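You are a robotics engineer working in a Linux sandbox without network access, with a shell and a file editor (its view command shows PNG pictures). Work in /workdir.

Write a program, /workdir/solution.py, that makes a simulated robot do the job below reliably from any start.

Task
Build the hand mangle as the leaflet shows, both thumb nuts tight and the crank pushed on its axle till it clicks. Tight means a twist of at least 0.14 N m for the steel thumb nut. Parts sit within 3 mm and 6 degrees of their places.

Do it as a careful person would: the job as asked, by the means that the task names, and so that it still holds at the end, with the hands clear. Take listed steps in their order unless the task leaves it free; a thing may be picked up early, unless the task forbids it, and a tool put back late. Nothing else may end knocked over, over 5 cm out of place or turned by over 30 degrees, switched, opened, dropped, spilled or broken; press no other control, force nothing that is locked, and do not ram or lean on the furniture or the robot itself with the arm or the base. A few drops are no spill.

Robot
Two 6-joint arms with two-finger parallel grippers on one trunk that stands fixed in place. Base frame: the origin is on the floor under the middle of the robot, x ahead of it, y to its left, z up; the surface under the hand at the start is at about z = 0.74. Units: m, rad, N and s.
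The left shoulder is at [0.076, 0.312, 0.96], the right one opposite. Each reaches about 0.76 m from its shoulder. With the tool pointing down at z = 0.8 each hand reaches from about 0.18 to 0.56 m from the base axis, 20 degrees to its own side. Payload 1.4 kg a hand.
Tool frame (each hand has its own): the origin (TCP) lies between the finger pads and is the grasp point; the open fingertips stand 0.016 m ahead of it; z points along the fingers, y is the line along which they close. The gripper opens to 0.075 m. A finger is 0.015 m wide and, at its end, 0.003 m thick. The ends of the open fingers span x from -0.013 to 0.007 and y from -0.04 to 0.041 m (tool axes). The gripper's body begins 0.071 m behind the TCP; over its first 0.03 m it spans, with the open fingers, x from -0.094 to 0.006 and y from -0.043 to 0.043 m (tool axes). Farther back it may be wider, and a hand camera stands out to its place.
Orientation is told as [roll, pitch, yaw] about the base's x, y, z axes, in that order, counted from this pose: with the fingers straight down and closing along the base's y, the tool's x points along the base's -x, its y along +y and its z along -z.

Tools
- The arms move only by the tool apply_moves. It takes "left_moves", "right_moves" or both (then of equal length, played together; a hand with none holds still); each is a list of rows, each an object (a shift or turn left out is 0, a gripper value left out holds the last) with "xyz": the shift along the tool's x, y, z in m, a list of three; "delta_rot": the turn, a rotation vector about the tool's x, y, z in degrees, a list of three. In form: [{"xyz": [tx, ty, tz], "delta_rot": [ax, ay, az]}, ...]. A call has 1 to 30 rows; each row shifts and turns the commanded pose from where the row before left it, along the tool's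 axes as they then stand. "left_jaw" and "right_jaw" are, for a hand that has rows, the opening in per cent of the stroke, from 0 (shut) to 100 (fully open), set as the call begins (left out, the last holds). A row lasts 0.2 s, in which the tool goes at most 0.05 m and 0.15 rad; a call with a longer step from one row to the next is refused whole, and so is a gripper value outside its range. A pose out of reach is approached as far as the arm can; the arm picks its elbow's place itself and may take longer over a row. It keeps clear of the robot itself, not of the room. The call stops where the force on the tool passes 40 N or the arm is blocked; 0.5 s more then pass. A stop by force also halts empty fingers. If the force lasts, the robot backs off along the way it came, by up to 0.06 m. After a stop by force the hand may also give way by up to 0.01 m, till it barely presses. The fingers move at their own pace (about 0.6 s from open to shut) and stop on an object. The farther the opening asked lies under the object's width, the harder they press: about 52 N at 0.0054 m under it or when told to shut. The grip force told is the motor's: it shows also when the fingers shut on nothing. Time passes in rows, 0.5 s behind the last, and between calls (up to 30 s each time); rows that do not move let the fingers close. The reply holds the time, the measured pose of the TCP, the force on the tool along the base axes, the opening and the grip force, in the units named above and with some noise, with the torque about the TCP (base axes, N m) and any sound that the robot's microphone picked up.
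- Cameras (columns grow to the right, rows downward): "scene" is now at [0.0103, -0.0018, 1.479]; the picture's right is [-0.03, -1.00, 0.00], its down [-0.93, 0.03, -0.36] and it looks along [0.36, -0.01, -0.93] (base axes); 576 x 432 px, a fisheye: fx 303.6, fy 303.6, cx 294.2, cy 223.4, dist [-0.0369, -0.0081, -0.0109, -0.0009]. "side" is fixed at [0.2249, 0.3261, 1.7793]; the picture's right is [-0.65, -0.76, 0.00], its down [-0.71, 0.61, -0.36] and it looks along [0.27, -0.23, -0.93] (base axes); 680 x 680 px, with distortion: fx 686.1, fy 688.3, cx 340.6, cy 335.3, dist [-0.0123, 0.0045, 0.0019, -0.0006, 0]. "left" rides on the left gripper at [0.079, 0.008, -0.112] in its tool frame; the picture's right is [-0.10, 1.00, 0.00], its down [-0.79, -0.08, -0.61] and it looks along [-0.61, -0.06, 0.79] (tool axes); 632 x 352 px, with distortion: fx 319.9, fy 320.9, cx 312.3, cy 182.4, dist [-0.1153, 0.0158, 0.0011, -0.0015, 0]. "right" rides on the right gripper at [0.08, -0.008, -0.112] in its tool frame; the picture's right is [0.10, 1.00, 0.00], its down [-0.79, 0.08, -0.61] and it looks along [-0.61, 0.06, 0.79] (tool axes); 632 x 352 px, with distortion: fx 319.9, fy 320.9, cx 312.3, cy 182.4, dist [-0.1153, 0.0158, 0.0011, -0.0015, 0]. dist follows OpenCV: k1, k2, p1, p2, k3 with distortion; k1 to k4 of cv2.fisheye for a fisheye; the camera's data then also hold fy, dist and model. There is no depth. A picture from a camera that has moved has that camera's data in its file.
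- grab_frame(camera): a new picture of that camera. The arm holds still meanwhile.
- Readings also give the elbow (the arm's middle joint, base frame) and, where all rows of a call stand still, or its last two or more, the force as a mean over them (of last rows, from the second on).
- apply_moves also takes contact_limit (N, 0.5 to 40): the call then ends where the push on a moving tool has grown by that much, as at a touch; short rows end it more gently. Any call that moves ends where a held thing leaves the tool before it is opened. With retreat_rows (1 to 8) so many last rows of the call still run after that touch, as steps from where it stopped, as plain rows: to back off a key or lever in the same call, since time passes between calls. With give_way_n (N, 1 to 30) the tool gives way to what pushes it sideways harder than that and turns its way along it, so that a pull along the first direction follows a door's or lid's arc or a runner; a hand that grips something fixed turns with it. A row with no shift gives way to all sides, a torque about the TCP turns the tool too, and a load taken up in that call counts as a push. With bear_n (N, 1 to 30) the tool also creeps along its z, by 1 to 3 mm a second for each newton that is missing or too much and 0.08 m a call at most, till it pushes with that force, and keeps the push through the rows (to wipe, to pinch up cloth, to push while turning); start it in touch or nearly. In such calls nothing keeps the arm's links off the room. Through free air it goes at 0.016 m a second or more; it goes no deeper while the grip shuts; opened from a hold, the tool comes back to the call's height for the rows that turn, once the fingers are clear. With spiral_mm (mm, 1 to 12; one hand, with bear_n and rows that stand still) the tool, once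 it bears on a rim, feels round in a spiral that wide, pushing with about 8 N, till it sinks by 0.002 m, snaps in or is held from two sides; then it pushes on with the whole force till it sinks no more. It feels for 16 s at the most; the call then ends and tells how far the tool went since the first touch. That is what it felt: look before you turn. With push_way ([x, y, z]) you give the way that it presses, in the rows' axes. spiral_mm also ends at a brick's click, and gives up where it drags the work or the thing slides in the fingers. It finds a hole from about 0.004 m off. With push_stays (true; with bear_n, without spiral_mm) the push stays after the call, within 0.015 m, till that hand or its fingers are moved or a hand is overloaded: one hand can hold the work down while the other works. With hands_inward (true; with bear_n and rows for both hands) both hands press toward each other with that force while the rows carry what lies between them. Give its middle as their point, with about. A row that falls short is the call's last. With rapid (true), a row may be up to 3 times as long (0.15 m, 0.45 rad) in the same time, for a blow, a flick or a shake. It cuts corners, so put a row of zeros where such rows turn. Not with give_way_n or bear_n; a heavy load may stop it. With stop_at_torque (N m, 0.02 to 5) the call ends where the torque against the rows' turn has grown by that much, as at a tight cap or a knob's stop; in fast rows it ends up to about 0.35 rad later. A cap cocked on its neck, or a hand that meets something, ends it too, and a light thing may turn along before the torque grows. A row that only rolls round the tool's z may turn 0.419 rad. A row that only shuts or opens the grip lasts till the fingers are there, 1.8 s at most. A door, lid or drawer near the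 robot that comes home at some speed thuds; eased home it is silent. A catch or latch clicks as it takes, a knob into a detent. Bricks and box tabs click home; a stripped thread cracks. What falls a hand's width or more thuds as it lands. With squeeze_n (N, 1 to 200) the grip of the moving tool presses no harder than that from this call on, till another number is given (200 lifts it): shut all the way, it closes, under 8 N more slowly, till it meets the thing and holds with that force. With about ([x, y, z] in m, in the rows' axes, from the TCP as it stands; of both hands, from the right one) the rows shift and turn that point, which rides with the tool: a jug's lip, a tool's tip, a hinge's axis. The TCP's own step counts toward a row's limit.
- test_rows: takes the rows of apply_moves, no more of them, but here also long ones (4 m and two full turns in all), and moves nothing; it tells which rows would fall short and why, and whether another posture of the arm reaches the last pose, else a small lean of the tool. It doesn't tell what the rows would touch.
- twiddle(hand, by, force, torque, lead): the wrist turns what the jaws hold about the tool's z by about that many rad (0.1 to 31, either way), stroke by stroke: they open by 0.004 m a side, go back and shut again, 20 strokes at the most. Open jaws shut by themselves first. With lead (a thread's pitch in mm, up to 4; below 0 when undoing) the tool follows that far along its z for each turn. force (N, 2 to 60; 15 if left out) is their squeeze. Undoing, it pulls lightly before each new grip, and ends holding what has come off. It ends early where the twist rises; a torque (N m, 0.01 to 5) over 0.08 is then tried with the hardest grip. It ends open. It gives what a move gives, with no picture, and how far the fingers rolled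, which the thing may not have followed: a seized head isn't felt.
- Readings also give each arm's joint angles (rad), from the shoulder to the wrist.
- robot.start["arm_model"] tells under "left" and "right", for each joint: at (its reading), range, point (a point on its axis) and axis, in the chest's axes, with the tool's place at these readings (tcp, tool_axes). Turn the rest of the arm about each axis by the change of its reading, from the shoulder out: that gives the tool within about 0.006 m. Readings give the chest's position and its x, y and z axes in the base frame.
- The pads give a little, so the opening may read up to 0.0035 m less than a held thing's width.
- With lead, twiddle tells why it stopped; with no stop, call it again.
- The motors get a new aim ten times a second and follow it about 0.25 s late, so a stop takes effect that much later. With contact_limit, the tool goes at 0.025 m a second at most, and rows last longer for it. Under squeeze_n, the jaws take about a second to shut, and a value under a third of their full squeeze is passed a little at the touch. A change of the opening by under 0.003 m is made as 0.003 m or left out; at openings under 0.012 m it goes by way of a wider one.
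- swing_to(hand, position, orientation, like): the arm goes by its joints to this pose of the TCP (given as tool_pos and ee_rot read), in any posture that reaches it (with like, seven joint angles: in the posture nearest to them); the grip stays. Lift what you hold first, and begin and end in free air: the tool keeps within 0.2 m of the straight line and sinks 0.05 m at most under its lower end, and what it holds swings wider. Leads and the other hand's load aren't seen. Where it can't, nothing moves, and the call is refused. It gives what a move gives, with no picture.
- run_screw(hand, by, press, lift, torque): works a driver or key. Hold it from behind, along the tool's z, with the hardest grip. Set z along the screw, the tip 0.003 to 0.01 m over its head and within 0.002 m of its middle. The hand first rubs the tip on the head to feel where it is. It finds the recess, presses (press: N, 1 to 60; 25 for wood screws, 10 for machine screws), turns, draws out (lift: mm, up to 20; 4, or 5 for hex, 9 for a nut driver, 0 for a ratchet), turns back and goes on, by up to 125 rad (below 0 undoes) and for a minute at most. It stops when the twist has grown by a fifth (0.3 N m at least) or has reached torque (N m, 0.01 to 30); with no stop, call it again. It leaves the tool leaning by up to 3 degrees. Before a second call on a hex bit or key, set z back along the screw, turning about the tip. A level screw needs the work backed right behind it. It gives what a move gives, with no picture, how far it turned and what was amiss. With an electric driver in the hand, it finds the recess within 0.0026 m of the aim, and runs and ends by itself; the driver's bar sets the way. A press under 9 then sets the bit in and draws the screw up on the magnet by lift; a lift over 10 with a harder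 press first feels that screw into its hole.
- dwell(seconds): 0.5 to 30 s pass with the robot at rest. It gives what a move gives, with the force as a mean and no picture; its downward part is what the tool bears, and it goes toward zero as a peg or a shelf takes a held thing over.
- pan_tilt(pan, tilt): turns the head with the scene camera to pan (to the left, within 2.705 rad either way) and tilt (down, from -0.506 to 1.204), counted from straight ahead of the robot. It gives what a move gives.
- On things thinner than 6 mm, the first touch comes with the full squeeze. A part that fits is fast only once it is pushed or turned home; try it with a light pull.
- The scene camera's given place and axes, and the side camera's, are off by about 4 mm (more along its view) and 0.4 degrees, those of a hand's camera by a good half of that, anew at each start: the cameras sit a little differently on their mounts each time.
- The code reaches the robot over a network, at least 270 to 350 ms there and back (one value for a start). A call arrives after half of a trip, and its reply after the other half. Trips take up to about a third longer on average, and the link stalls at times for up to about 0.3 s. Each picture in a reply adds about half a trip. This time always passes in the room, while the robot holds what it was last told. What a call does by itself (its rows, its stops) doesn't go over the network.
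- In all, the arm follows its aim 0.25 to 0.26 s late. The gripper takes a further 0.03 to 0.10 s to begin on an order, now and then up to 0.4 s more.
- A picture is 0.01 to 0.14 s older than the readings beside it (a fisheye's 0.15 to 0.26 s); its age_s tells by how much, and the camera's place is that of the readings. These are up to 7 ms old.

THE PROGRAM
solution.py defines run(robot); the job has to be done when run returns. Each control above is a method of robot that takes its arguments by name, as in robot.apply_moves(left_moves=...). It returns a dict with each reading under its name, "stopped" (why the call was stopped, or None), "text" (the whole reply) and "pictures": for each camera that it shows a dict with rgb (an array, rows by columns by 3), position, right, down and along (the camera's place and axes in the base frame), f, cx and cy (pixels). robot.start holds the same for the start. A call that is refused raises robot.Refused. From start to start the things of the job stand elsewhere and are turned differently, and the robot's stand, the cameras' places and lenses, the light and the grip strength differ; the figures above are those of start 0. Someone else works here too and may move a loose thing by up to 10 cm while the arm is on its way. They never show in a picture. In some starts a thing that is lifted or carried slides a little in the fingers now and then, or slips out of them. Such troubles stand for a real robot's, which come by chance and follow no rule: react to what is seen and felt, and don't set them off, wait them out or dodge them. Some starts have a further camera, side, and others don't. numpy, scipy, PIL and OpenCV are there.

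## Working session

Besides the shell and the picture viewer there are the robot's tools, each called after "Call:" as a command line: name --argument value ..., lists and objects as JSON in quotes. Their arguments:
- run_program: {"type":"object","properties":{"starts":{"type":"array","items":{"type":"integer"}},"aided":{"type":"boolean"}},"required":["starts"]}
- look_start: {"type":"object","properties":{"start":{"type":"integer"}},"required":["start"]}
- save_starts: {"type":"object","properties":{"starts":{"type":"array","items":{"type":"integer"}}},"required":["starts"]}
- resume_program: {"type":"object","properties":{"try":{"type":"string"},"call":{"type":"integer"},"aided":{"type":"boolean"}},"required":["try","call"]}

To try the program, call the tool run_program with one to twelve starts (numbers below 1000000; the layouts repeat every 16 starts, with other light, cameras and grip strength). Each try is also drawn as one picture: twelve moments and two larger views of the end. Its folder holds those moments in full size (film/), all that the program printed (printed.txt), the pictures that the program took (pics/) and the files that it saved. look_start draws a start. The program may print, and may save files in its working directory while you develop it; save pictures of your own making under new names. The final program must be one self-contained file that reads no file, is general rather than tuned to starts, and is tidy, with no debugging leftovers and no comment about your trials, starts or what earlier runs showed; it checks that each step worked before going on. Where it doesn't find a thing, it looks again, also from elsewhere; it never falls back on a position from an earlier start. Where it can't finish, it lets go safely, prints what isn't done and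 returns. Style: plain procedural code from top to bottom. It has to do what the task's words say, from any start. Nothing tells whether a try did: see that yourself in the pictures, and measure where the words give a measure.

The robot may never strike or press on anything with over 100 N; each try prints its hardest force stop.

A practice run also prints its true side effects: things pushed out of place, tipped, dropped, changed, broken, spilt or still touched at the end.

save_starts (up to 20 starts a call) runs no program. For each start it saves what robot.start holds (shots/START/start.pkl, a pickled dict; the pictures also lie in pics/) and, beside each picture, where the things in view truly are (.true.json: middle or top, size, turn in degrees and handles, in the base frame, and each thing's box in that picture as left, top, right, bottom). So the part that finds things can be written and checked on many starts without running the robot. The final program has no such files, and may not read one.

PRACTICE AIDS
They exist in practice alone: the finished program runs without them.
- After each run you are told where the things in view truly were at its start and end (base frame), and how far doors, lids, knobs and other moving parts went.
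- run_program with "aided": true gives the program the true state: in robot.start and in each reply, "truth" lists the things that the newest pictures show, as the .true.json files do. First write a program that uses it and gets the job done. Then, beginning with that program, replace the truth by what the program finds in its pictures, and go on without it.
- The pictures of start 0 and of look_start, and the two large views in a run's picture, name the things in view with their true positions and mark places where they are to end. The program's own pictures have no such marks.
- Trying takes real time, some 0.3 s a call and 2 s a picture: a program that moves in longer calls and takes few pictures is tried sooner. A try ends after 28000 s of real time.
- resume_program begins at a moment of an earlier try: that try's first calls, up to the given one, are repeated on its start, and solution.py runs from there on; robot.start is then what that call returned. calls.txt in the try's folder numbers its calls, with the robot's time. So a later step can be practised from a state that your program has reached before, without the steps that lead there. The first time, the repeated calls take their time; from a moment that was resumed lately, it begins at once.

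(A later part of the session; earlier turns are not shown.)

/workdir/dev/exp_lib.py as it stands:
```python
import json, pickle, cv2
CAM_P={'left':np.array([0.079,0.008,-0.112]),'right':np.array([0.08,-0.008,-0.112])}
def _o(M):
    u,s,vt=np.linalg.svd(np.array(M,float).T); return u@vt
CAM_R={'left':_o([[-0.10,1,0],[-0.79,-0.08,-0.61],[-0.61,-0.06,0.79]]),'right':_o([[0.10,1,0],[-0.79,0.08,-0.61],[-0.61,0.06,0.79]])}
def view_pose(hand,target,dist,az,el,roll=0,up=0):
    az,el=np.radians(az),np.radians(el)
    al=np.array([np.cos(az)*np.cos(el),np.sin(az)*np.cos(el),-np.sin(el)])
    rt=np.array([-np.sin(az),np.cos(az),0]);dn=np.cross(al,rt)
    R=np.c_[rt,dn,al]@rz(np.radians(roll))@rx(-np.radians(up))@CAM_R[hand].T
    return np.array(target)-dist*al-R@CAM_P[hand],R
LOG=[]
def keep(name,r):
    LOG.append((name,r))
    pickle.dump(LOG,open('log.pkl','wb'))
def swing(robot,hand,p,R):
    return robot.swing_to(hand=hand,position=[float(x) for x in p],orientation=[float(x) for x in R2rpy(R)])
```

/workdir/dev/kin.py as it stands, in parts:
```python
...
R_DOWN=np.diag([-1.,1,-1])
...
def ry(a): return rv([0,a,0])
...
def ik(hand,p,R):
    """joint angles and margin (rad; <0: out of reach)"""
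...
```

```bash
cd /workdir; python3 -c "
import pickle,numpy as np,cv2
L=pickle.load(open('runs/002_start0/log.pkl','rb'))
for n,r in L[11:]:
    print(n,[(t['name'][:10],t['centre'],t['yaw']) for t in r['truth'] if t['name'] in('drip pan','mangle crank','pressure bar','feed apron')])
print(L[1][1]['text'],L[1][1]['taken'],L[1][1]['truth'][0])
D={n:r for n,r in L}
def im(n): return cv2.resize(list(D[n]['pictures'].values())[0]['rgb'][::-1,::-1,::-1],None,fx=2.5,fy=2.5,interpolation=cv2.INTER_CUBIC)
cv2.imwrite('v/a.png',np.vstack([im('leaf1'),im('leaf5')]))
"
```

```text
home [('drip pan', [0.595, -0.265, 0.76], 0.0), ('pressure b', [0.405, 0.06, 0.766], -90.0), ('feed apron', [0.595, -0.185, 0.779], 0.0), ('mangle cra', [0.458, -0.17, 0.763], -90.0)]
up [('drip pan', [0.595, -0.265, 0.76], 0.0), ('pressure b', [0.405, 0.06, 0.766], -90.0), ('feed apron', [0.595, -0.185, 0.779], 0.0), ('mangle cra', [0.458, -0.17, 0.763], -90.0)]
leaf5 [('drip pan', [0.595, -0.265, 0.76], 0.0), ('pressure b', [0.405, 0.06, 0.766], -90.0), ('feed apron', [0.595, -0.185, 0.779], 0.0), ('mangle cra', [0.458, -0.17, 0.763], -90.0)]
base2 [('drip pan', [0.595, -0.265, 0.76], 0.0), ('pressure b', [0.405, 0.06, 0.766], -90.0), ('feed apron', [0.595, -0.185, 0.779], 0.0), ('mangle cra', [0.458, -0.17, 0.763], -90.0)]
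apron [('drip pan', [0.595, -0.265, 0.76], 0.0), ('pressure b', [0.405, 0.06, 0.766], -90.0), ('feed apron', [0.595, -0.189, 0.779], 0.0), ('mangle cra', [0.458, -0.17, 0.763], -90.0)]
apron2 [('drip pan', [0.595, -0.265, 0.76], 0.0), ('pressure b', [0.405, 0.06, 0.766], -90.0), ('feed apron', [0.595, -0.185, 0.779], 0.0), ('mangle cra', [0.458, -0.17, 0.763], -90.0)]
crank [('drip pan', [0.595, -0.265, 0.76], 0.0), ('pressure b', [0.405, 0.06, 0.766], -90.0), ('feed apron', [0.592, -0.177, 0.784], 0.0), ('mangle cra', [0.458, -0.17, 0.763], -90.0)]
crank2 [('drip pan', [0.595, -0.265, 0.76], 0.0), ('pressure b', [0.405, 0.06, 0.766], -90.0), ('feed apron', [0.587, -0.178, 0.788], 0.0), ('mangle cra', [0.458, -0.17, 0.763], -90.0)]
nut [('drip pan', [0.596, -0.265, 0.76], 0.0), ('pressure b', [0.405, 0.06, 0.766], -90.0), ('feed apron', [0.591, -0.184, 0.779], 0.0), ('mangle cra', [0.488, -0.243, 0.763], -97.0)]
bar [('drip pan', [0.552, -0.203, 0.76], -12.0), ('pressure b', [0.376, 0.128, 0.766], -94.0), ('feed apron', [0.55, -0.135, 0.779], -4.0), ('mangle cra', [0.439, -0.183, 0.763], -103.0)]
home [('drip pan', [0.552, -0.203, 0.76], -12.0), ('pressure b', [0.376, 0.128, 0.766], -94.0), ('feed apron', [0.55, -0.136, 0.779], -4.0), ('mangle cra', [0.439, -0.183, 0.763], -103.0)]
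taken  {'name': 'drip pan', 'centre': [0.595, -0.265, 0.76], 'size': [0.162, 0.056, 0.018], 'yaw': 0.0, 'tilt': 0, 'foot_top_z': [0.751, 0.769]}
```

View /workdir/v/a.png

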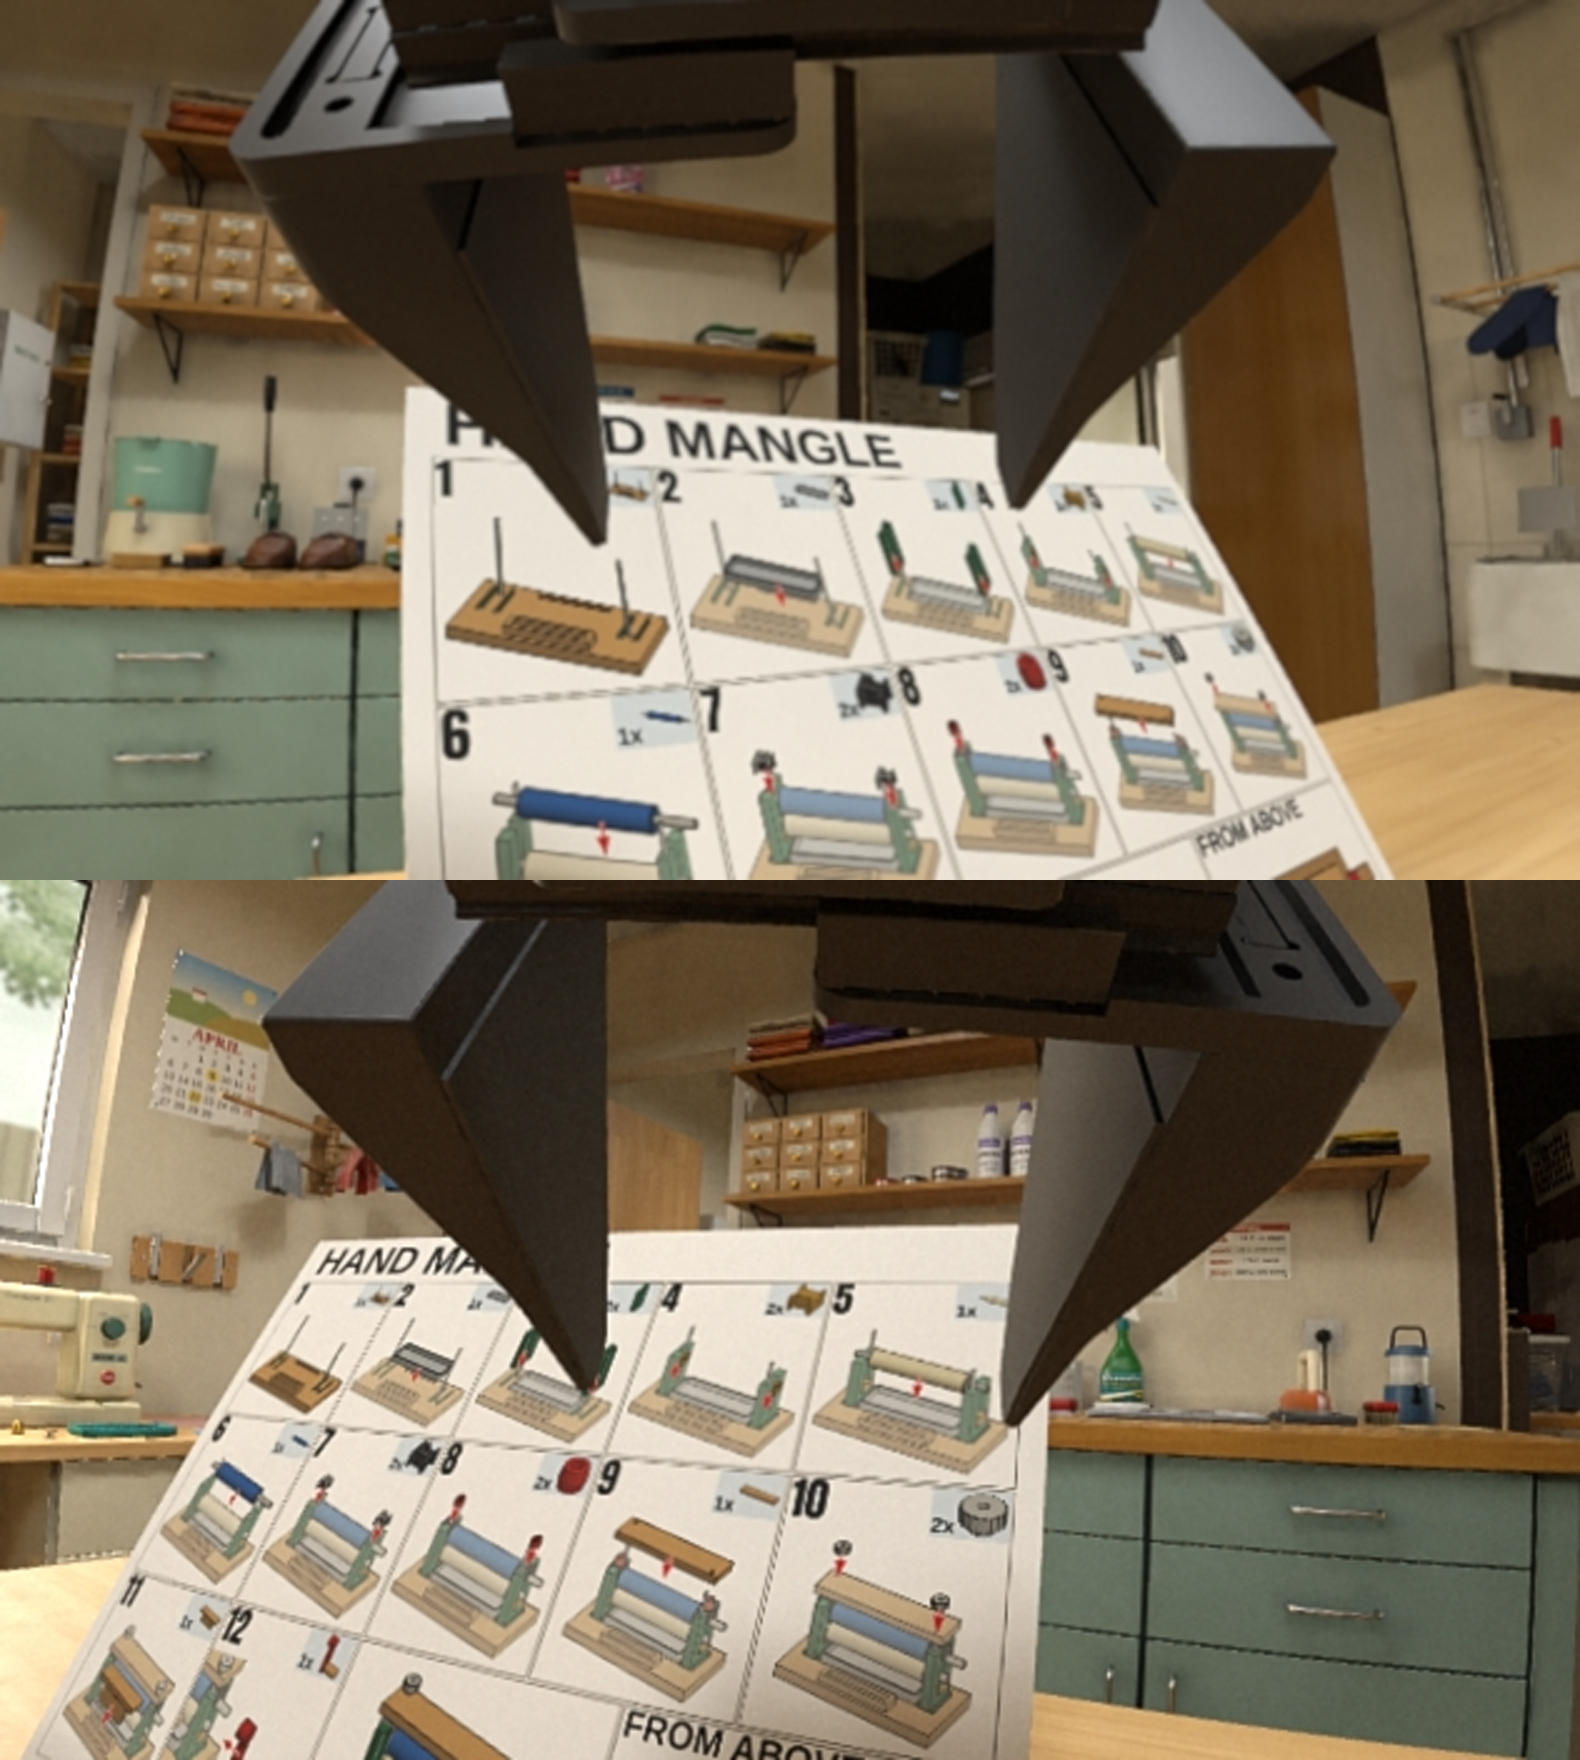

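```bash
cd /workdir; cat > dev/show.py <<'E'
import pickle,numpy as np,cv2,sys
def load(run):
    import glob
    return pickle.load(open(glob.glob(f'/workdir/runs/{run}*/log.pkl')[0],'rb'))
def pic(r): return list(r['pictures'].values())[0]
def im(r,box=None,z=2.5):
    a=pic(r)['rgb'][::-1,::-1,::-1]
    if box: a=a[box[1]:box[3],box[0]:box[2]]
    return cv2.resize(a,None,fx=z,fy=z,interpolation=cv2.INTER_CUBIC)
def grid(ims,n,out='/workdir/v/a.png'):
    h=max(i.shape[0] for i in ims);w=max(i.shape[1] for i in ims)
    ims=[cv2.copyMakeBorder(i,0,h-i.shape[0],0,w-i.shape[1],cv2.BORDER_CONSTANT) for i in ims]
    while len(ims)%n: ims.append(np.zeros_like(ims[0]))
    cv2.imwrite(out,np.vstack([np.hstack(ims[i:i+n]) for i in range(0,len(ims),n)]))
E
python3 -c "
import sys; sys.path.insert(0,'dev')
from show import *
D=dict(load('002'))
grid([im(D[n],(100,130,532,352),2.2) for n in ('base1','base2','frames','frames2','rollers2','ub','lb','apron','apron2','crank')],2)
"
```

```text
(no output)
```

View /workdir/v/a.png

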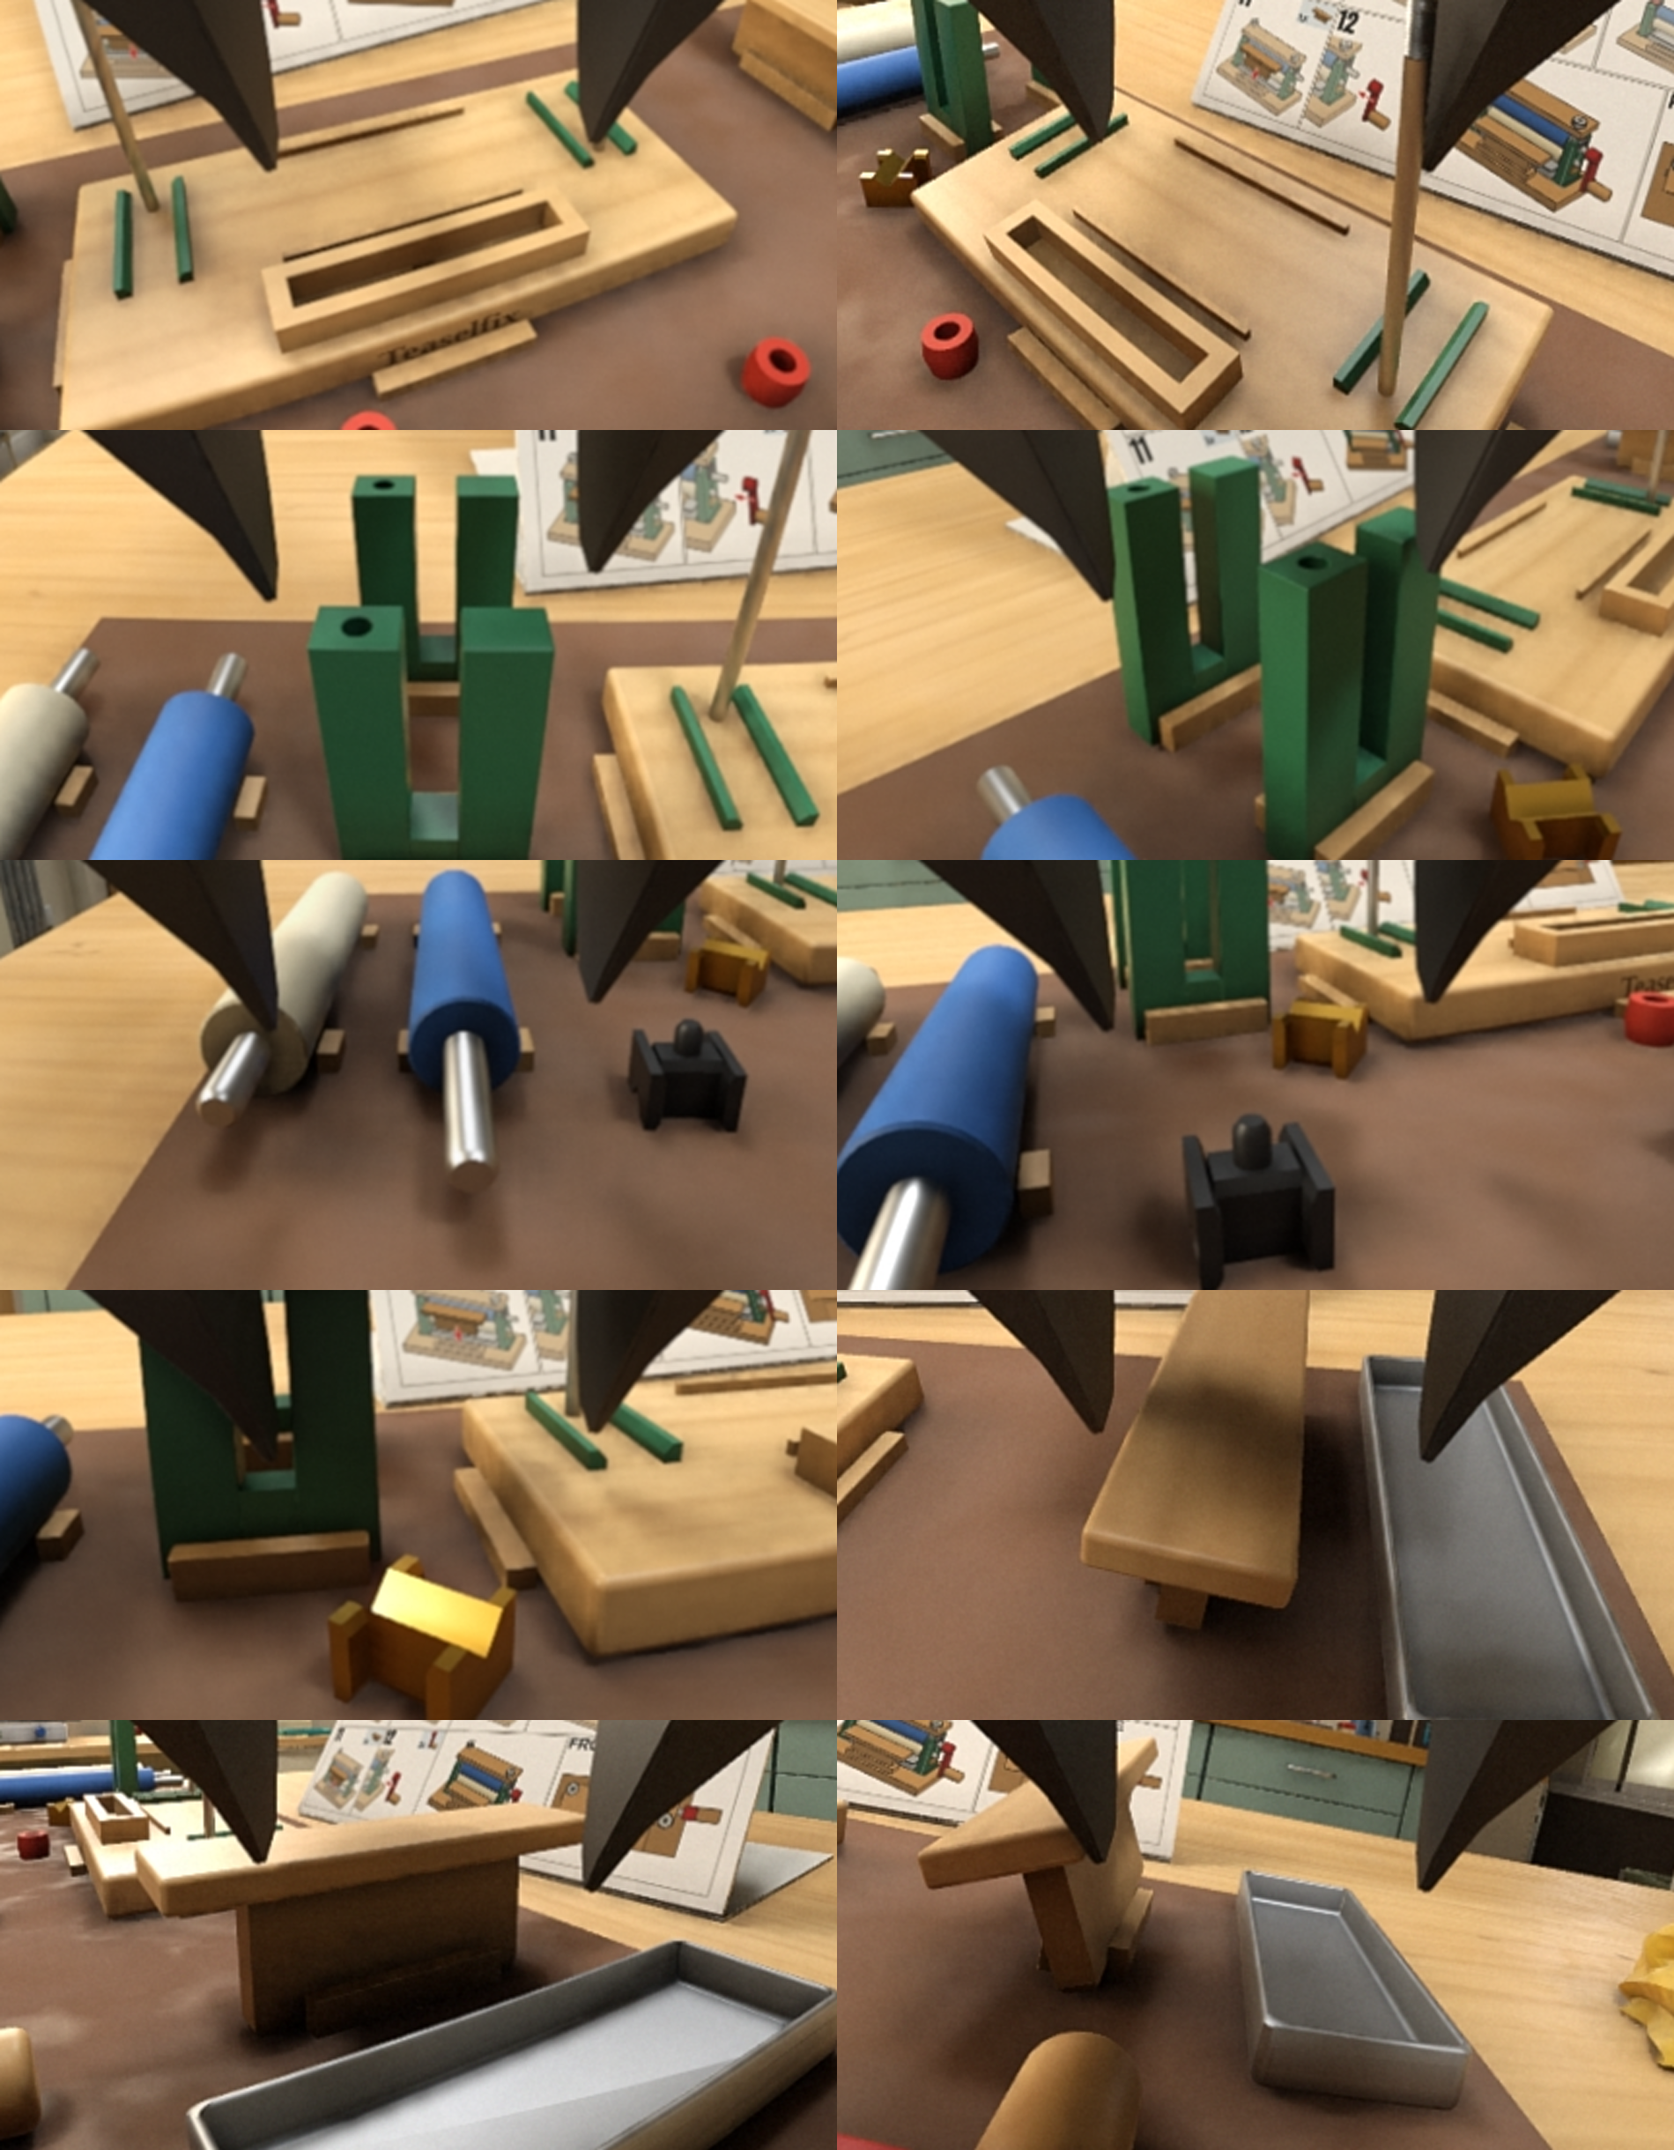

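```bash
cd /workdir; cat > dev/e2.py <<'E'
import time
def run(robot):
    keep('start',robot.start)
    print([a for a in dir(robot) if not a.startswith('_')])
    t0=time.time()
    h='left'
    def rep(n,r):
        print(n,'t',round(time.time()-t0,1),r['time'],r[h+'_tool_pos'],r[h+'_ee_rot'],np.delete(r[h+'_joint angles'],2),r[h+'_contact_force'],r[h+'_torque'],r[h+'_opening'],r['stopped'],list(r['pictures']))
        keep(n,r)
    R=ry(-0.7)@R_DOWN
    r=swing(robot,h,[0.55,0.3,0.93],R); rep('swing',r)
    r=robot.dwell(seconds=2); rep('dwell',r)
    r=robot.dwell(seconds=5); rep('dwell',r)
    def mv(d,n=1,**k):
        return robot.apply_moves(left_moves=[{'xyz':[float(x)/n for x in R.T@d]}]*n,**k)
    for i in range(2): r=mv([0,0,0]); rep('zero',r)
    print(r['text'])
    for ax in (1,2):
        for sg,n in ((1,5),(-1,8)):
            for i in range(n):
                d=np.zeros(3);d[ax]=sg*0.002
                rep(f'{ax}{sg:+d}',mv(d))
    for j in (50,20,0,100):
        rep(f'jaw{j}',mv([0,0,0],1,left_jaw=j))
    print(robot.test_rows(left_moves=[{'xyz':[0,0,0.3]}])['text'])
E
cat dev/kin.py dev/exp_lib.py dev/e2.py > solution.py
```

```text
(no output)
```

Call:
run_program --starts '[0]'

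```text
start 0: the program ran to its end; ended at 45 s after 36 calls; force stops 0; side effects: none; picture: runs/003_start0/film.png
truly, at the start (base frame, m): drip pan middle [0.595, -0.265, 0.76], turned 0.0 degrees; side frame middle [0.65, 0.265, 0.798], turned 0.0 degrees; lower bearing middle [0.524, 0.233, 0.76], turned 48.0 degrees; upper bearing middle [0.369, 0.231, 0.765], turned -175.0 degrees; rubber buffer middle [0.493, 0.109, 0.759], turned -171.0 degrees; side frame middle [0.575, 0.265, 0.798], turned 0.0 degrees; lower bearing middle [0.348, 0.11, 0.76], turned -114.0 degrees; upper bearing middle [0.441, 0.283, 0.765], turned 85.0 degrees; rubber buffer middle [0.464, -0.029, 0.759], turned 147.0 degrees; lower roller middle [0.53, 0.411, 0.768], turned -90.0 degrees; upper roller middle [0.519, 0.347, 0.768], turned -90.0 degrees; pressure bar middle [0.405, 0.06, 0.766], turned -90.0 degrees; feed apron middle [0.595, -0.185, 0.779], turned 0.0 degrees; steel thumb nut middle [0.384, -0.148, 0.759], turned 179.0 degrees; steel thumb nut middle [0.464, -0.326, 0.751], turned -114.0 degrees; mangle crank middle [0.458, -0.17, 0.763], turned -90.0 degrees
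truly, at the end (base frame, m): drip pan middle [0.595, -0.265, 0.76], turned 0.0 degrees; side frame middle [0.65, 0.265, 0.798], turned 0.0 degrees; lower bearing middle [0.524, 0.233, 0.76], turned 48.0 degrees; upper bearing middle [0.369, 0.231, 0.765], turned -175.0 degrees; rubber buffer middle [0.493, 0.109, 0.759], turned -171.0 degrees; side frame middle [0.575, 0.265, 0.798], turned 0.0 degrees; lower bearing middle [0.348, 0.11, 0.76], turned -114.0 degrees; upper bearing middle [0.441, 0.283, 0.765], turned 85.0 degrees; rubber buffer middle [0.464, -0.029, 0.759], turned 147.0 degrees; lower roller middle [0.53, 0.411, 0.768], turned -90.0 degrees; upper roller middle [0.519, 0.347, 0.768], turned -90.0 degrees; pressure bar middle [0.405, 0.06, 0.766], turned -90.0 degrees; feed apron middle [0.595, -0.185, 0.779], turned 0.0 degrees; steel thumb nut middle [0.384, -0.148, 0.759], turned 179.0 degrees; steel thumb nut middle [0.464, -0.326, 0.751], turned -114.0 degrees; mangle crank middle [0.458, -0.17, 0.763], turned -90.0 degrees
4, -0.688, -0.004] [0.009 0.394 1.656 0.401 1.569 0.003] [-2.6, 0.5, -0.1] [-0.03, -0.03, -0.02] 0.075 None []
2+1 t 20.2 29.8 [0.5476, 0.2957, 0.9334] [-0.005, -0.696, -0.003] [0.009 0.396 1.646 0.403 1.569 0.003] [-2.6, 0.5, -0.5] [-0.02, 0.0, -0.01] 0.075 None []
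2+1 t 20.9 30.8 [0.5494, 0.2955, 0.9361] [-0.005, -0.702, -0.004] [0.009 0.396 1.637 0.407 1.571 0.005] [-2.0, 0.8, -0.3] [-0.01, -0.04, -0.06] 0.075 None []
2-1 t 22.1 31.9 [0.5493, 0.2954, 0.9361] [-0.005, -0.702, -0.004] [0.009 0.396 1.637 0.408 1.571 0.005] [-1.9, 0.1, -0.6] [0.01, -0.05, -0.02] 0.075 None []
2-1 t 22.8 32.9 [0.5494, 0.2954, 0.9362] [-0.005, -0.702, -0.004] [0.009 0.396 1.637 0.408 1.571 0.005] [-2.0, 0.6, -0.2] [0.0, -0.01, -0.01] 0.075 None []
2-1 t 23.5 34.0 [0.5494, 0.2953, 0.9362] [-0.005, -0.702, -0.004] [0.009 0.396 1.637 0.408 1.571 0.005] [-0.6, 0.1, 0.3] [0.02, 0.02, -0.04] 0.075 None []
2-1 t 24.4 35.1 [0.5494, 0.2953, 0.9362] [-0.005, -0.702, -0.004] [0.009 0.396 1.637 0.407 1.571 0.005] [0.2, 0.4, 0.0] [-0.04, 0.02, -0.04] 0.075 None []
2-1 t 25.1 36.1 [0.5494, 0.2954, 0.936] [-0.005, -0.702, -0.004] [0.009 0.396 1.637 0.407 1.571 0.005] [0.9, 0.2, 1.4] [0.0, 0.06, -0.05] 0.075 None []
2-1 t 26.3 37.1 [0.5497, 0.2953, 0.9357] [-0.005, -0.705, -0.003] [0.009 0.396 1.641 0.4   1.571 0.005] [1.0, 0.1, 0.7] [0.01, 0.06, -0.03] 0.075 None []
2-1 t 26.9 38.1 [0.551, 0.2956, 0.9359] [-0.005, -0.71, -0.003] [0.009 0.396 1.642 0.394 1.571 0.005] [0.9, 0.1, 0.4] [0.01, 0.02, -0.04] 0.075 None []
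2-1 t 27.6 39.2 [0.5501, 0.2954, 0.9328] [-0.005, -0.708, -0.004] [0.009 0.396 1.655 0.382 1.571 0.005] [0.6, 0.5, 1.0] [0.01, 0.04, -0.03] 0.075 None []
jaw50 t 28.5 40.4 [0.5503, 0.2954, 0.9325] [-0.006, -0.71, -0.002] [0.009 0.396 1.656 0.379 1.571 0.005] [1.1, -0.8, 1.3] [-0.05, 0.02, -0.01] 0.038 None []
jaw20 t 29.2 41.6 [0.5502, 0.2955, 0.9317] [-0.006, -0.71, -0.002] [0.009 0.396 1.658 0.377 1.571 0.005] [0.5, 0.6, 1.1] [0.0, 0.06, 0.0] 0.015 None []
jaw0 t 30.5 42.9 [0.5502, 0.2955, 0.9316] [-0.006, -0.71, -0.002] [0.009 0.396 1.658 0.377 1.571 0.005] [-0.5, 0.1, 0.5] [0.02, 0.01, -0.03] 0.0 None []
jaw100 t 31.4 44.3 [0.5501, 0.2954, 0.9314] [-0.005, -0.708, -0.002] [0.009 0.396 1.658 0.377 1.571 0.005] [0.0, -0.1, 1.2] [0.01, 0.0, -0.04] 0.0749 None []
left hand would fall short: row 1 (row 1: the arm is stretched; short by 0.038 m and 0.0 rad; no clear posture reaches the last pose from here; it does with the tool turned by [0.0, -0.524, 0.0] rad about the base axes)
```

```bash
cd /workdir; cat runs/003*/printed.txt | head -30 | cut -c1-260
```

```text
['Refused', 'start']
swing t 0.7 1.4 [0.5347, 0.2963, 0.9234] [0.028, -0.642, -0.064] [ 0.01   0.394  1.665  0.44   1.566 -0.044] [-0.5, 0.0, -0.6] [0.0, 0.05, 0.03] 0.075 None []
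dwell t 2.0 4.2 [0.5427, 0.2966, 0.9276] [0.0, -0.679, -0.014] [ 0.005  0.394  1.665  0.403  1.566 -0.007] [-1.3, 0.1, 0.0] [0.02, 0.02, -0.05] 0.075 None []
dwell t 4.7 10.1 [0.5432, 0.297, 0.9281] [0.0, -0.681, -0.012] [ 0.005  0.394  1.663  0.403  1.566 -0.007] [-2.1, -0.5, 0.0] [0.02, 0.05, -0.03] 0.075 None []
zero t 5.8 11.1 [0.5435, 0.2975, 0.9282] [0.0, -0.682, -0.012] [ 0.005  0.394  1.662  0.403  1.566 -0.007] [-1.9, 0.1, -0.5] [0.02, -0.01, -0.02] 0.075 None []
zero t 6.4 12.1 [0.5436, 0.2976, 0.9283] [0.0, -0.682, -0.012] [ 0.005  0.394  1.662  0.403  1.566 -0.007] [-1.2, -0.3, -0.3] [-0.03, 0.02, -0.04] 0.075 None []
time: 12.1
left_tool_pos: [0.5436, 0.2976, 0.9283]
left_ee_rot: [0.0, -0.682, -0.012]
left_contact_force: [-1.2, -0.3, -0.3]
left_mean force: [-1.41, -0.01, -0.31]
left_torque: [-0.03, 0.02, -0.04]
left_opening: 0.075
left_gripper_force: 0.1
left_joint angles: [0.005, 0.394, 0.0, 1.662, 0.403, 1.566, -0.007]
left_elbow: [0.1809, 0.2991, 1.2038]
right_tool_pos: [0.299, -0.1422, 0.9739]
right_ee_rot: [0.011, 0.007, 0.014]
right_contact_force: [-0.6, -0.2, 0.5]
right_mean force: [-0.08, 0.31, 0.08]
right_torque: [0.02, -0.01, -0.01]
right_opening: 0.075
right_gripper_force: 0.1
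right_joint angles: [0.504, 0.201, 0.0, 1.63, 1.314, 1.559, 0.49]
right_elbow: [0.1231, -0.2649, 1.219]
left joints allow a turn about the tool's z of: [2.094, -2.094]
chest position: [-0.0001, 0.0002, 0.9599]
chest axes: [[1.0, 0.0, 0.0], [0.0, 1.0, 0.0], [0.0, 0.0, 1.0]]
head pan, tilt: [-0.031, 1.201]
1+1 t 7.1 13.2 [0.5435, 0.2983, 0.9282] [0.0, -0.682, -0.011] [ 0.002  0.394  1.662  0.403  1.566 -0.007] [-1.4, -1.2, 0.0] [0.0, 0.04, 0.0] 0.075 None []
```

```bash
cd /workdir; python3 -c "
import sys; sys.path.insert(0,'dev')
from show import *; from kin import *
np.set_printoptions(precision=1,suppress=True,linewidth=150)
L=load('003');p=np.array([0.55,0.3,0.93]);R=ry(-0.7)@R_DOWN
for n,r in L[1:]:
    if n[0] in '12': p[int(n[0])]+=0.002*int(n[1:])
    qc=ik('left',p,R)[0];q=np.delete(r['left_joint angles'],2)
    print(n,(qc-ik('left',np.array([0.55,0.3,0.93]),R)[0])*1000,(qc-q)*1000,(p-r['left_tool_pos'])*1000,r['left_contact_force'])
"
```

```text
swing [0. 0. 0. 0. 0. 0.] [-10.   10.8 -16.5 -51.7   4.8  44. ] [15.3  3.7  6.6] [-0.5, 0.0, -0.6]
dwell [0. 0. 0. 0. 0. 0.] [ -5.   10.8 -16.5 -14.7   4.8   7. ] [7.3 3.4 2.4] [-1.3, 0.1, 0.0]
dwell [0. 0. 0. 0. 0. 0.] [ -5.   10.8 -14.5 -14.7   4.8   7. ] [6.8 3.  1.9] [-2.1, -0.5, 0.0]
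zero [0. 0. 0. 0. 0. 0.] [ -5.   10.8 -13.5 -14.7   4.8   7. ] [6.5 2.5 1.8] [-1.9, 0.1, -0.5]
zero [0. 0. 0. 0. 0. 0.] [ -5.   10.8 -13.5 -14.7   4.8   7. ] [6.4 2.4 1.7] [-1.2, -0.3, -0.3]
1+1 [-4.8  0.  -0.   0.  -3.1 -3.7] [ -6.8  10.8 -13.6 -14.7   1.7   3.3] [6.5 3.7 1.8] [-1.4, -1.2, 0.0]
1+1 [-9.6  0.1 -0.1  0.1 -6.2 -7.3] [ -7.6  10.9 -13.6 -14.6  -1.4  -0.3] [6.2 3.9 1.7] [-1.7, -0.1, 0.8]
1+1 [-14.4   0.2  -0.3   0.1  -9.3 -11. ] [ -7.4  11.  -11.8 -14.6  -4.5  -4. ] [6.1 2.8 1.4] [-1.9, -0.4, -0.1]
1+1 [-19.2   0.3  -0.4   0.2 -12.4 -14.7] [ -7.2  11.1 -12.  -14.5  -7.6  -7.7] [5.8 2.7 1.5] [-2.8, 0.3, 0.2]
1+1 [-24.    0.5  -0.7   0.4 -15.5 -18.4] [ -5.   11.3 -12.2 -14.3  -8.7 -11.4] [5.9 1.8 1.4] [-1.3, -1.2, -0.6]
1-1 [-19.2   0.3  -0.4   0.2 -12.4 -14.7] [ -0.2  11.1 -12.  -14.5  -5.6  -7.7] [ 5.8 -0.3  1.4] [-1.2, 0.4, -1.3]
1-1 [-14.4   0.2  -0.3   0.1  -9.3 -11. ] [  2.6  11.  -11.8 -14.6  -4.5  -4. ] [ 5.7 -1.4  1.1] [-1.2, 0.0, -0.5]
1-1 [-9.6  0.1 -0.1  0.1 -6.2 -7.3] [  4.4  10.9 -11.6 -14.6  -1.4  -0.3] [ 5.8 -2.5  1.1] [-1.5, 0.7, -0.6]
1-1 [-4.8  0.  -0.   0.  -3.1 -3.7] [  9.2  10.8 -11.6 -12.7   1.7   3.3] [ 5.8 -4.   1.1] [-1.0, 0.2, 0.9]
1-1 [0. 0. 0. 0. 0. 0.] [  9.   10.8 -11.5 -12.7   4.8   7. ] [ 5.8 -3.8  1.1] [-0.2, 1.1, 0.5]
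1-1 [ 4.8  0.  -0.   0.   3.1  3.7] [  7.8  10.8 -11.6 -12.7   6.9   8.7] [ 5.6 -3.   0.9] [-1.9, 0.7, 0.2]
1-1 [ 9.6  0.1 -0.1  0.1  6.2  7.3] [  4.6  10.9  -9.6 -12.6  10.    7.3] [ 5.6 -1.2  1.1] [-1.7, 0.4, 0.2]
1-1 [14.4  0.2 -0.3  0.1  9.3 11. ] [  5.4   9.   -9.8 -12.6  11.1   8. ] [ 5.5 -1.9  0.8] [-1.8, 0.6, -0.4]
2+1 [14.4 -1.6 -5.8  7.5  9.3 11. ] [  5.4   7.2 -15.4  -5.2  11.1   8. ] [ 5.4 -1.9  2.7] [-0.9, 0.5, -1.1]
2+1 [ 14.4  -3.4 -11.5  14.9   9.3  11. ] [  5.4   7.4 -21.    2.2  11.1   8. ] [ 5.4 -1.8  4.6] [-2.4, 0.3, -0.8]
2+1 [ 14.4  -5.1 -17.2  22.3   9.3  11. ] [  5.4   5.7 -24.7   9.7  11.1   8. ] [ 5.1 -1.5  6.3] [-2.6, 0.5, -0.1]
2+1 [ 14.4  -6.8 -23.   29.8   9.3  11. ] [  5.4   2.1 -20.5  15.1  11.1   8. ] [ 2.4 -1.7  4.6] [-2.6, 0.5, -0.5]
2+1 [ 14.4  -8.4 -28.8  37.2   9.3  11. ] [  5.4   0.5 -17.3  18.5   9.1   6. ] [ 0.6 -1.5  3.9] [-2.0, 0.8, -0.3]
2-1 [ 14.4  -6.8 -23.   29.8   9.3  11. ] [  5.4   2.1 -11.5  10.1   9.1   6. ] [ 0.7 -1.4  1.9] [-1.9, 0.1, -0.6]
2-1 [ 14.4  -5.1 -17.2  22.3   9.3  11. ] [ 5.4  3.7 -5.7  2.7  9.1  6. ] [ 0.6 -1.4 -0.2] [-2.0, 0.6, -0.2]
2-1 [ 14.4  -3.4 -11.5  14.9   9.3  11. ] [ 5.4  5.4 -0.  -4.8  9.1  6. ] [ 0.6 -1.3 -2.2] [-0.6, 0.1, 0.3]
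2-1 [14.4 -1.6 -5.8  7.5  9.3 11. ] [  5.4   7.2   5.6 -11.2   9.1   6. ] [ 0.6 -1.3 -4.2] [0.2, 0.4, 0.0]
2-1 [14.4  0.2 -0.3  0.1  9.3 11. ] [  5.4   9.   11.2 -18.6   9.1   6. ] [ 0.6 -1.4 -6. ] [0.9, 0.2, 1.4]
2-1 [14.4  2.   5.3 -7.2  9.3 11. ] [  5.4  10.9  12.7 -18.9   9.1   6. ] [ 0.3 -1.3 -7.7] [1.0, 0.1, 0.7]
2-1 [ 14.4   4.   10.7 -14.6   9.3  11. ] [  5.4  12.8  17.2 -20.3   9.1   6. ] [-1.  -1.6 -9.9] [0.9, 0.1, 0.4]
2-1 [ 14.4   5.9  16.1 -22.    9.3  11. ] [  5.4  14.8   9.5 -15.7   9.1   6. ] [-0.1 -1.4 -8.8] [0.6, 0.5, 1.0]
jaw50 [ 14.4   5.9  16.1 -22.    9.3  11. ] [  5.4  14.8   8.5 -12.7   9.1   6. ] [-0.3 -1.4 -8.5] [1.1, -0.8, 1.3]
jaw20 [ 14.4   5.9  16.1 -22.    9.3  11. ] [  5.4  14.8   6.5 -10.7   9.1   6. ] [-0.2 -1.5 -7.7] [0.5, 0.6, 1.1]
jaw0 [ 14.4   5.9  16.1 -22.    9.3  11. ] [  5.4  14.8   6.5 -10.7   9.1   6. ] [-0.2 -1.5 -7.6] [-0.5, 0.1, 0.5]
jaw100 [ 14.4   5.9  16.1 -22.    9.3  11. ] [  5.4  14.8   6.5 -10.7   9.1   6. ] [-0.1 -1.4 -7.4] [0.0, -0.1, 1.2]
```

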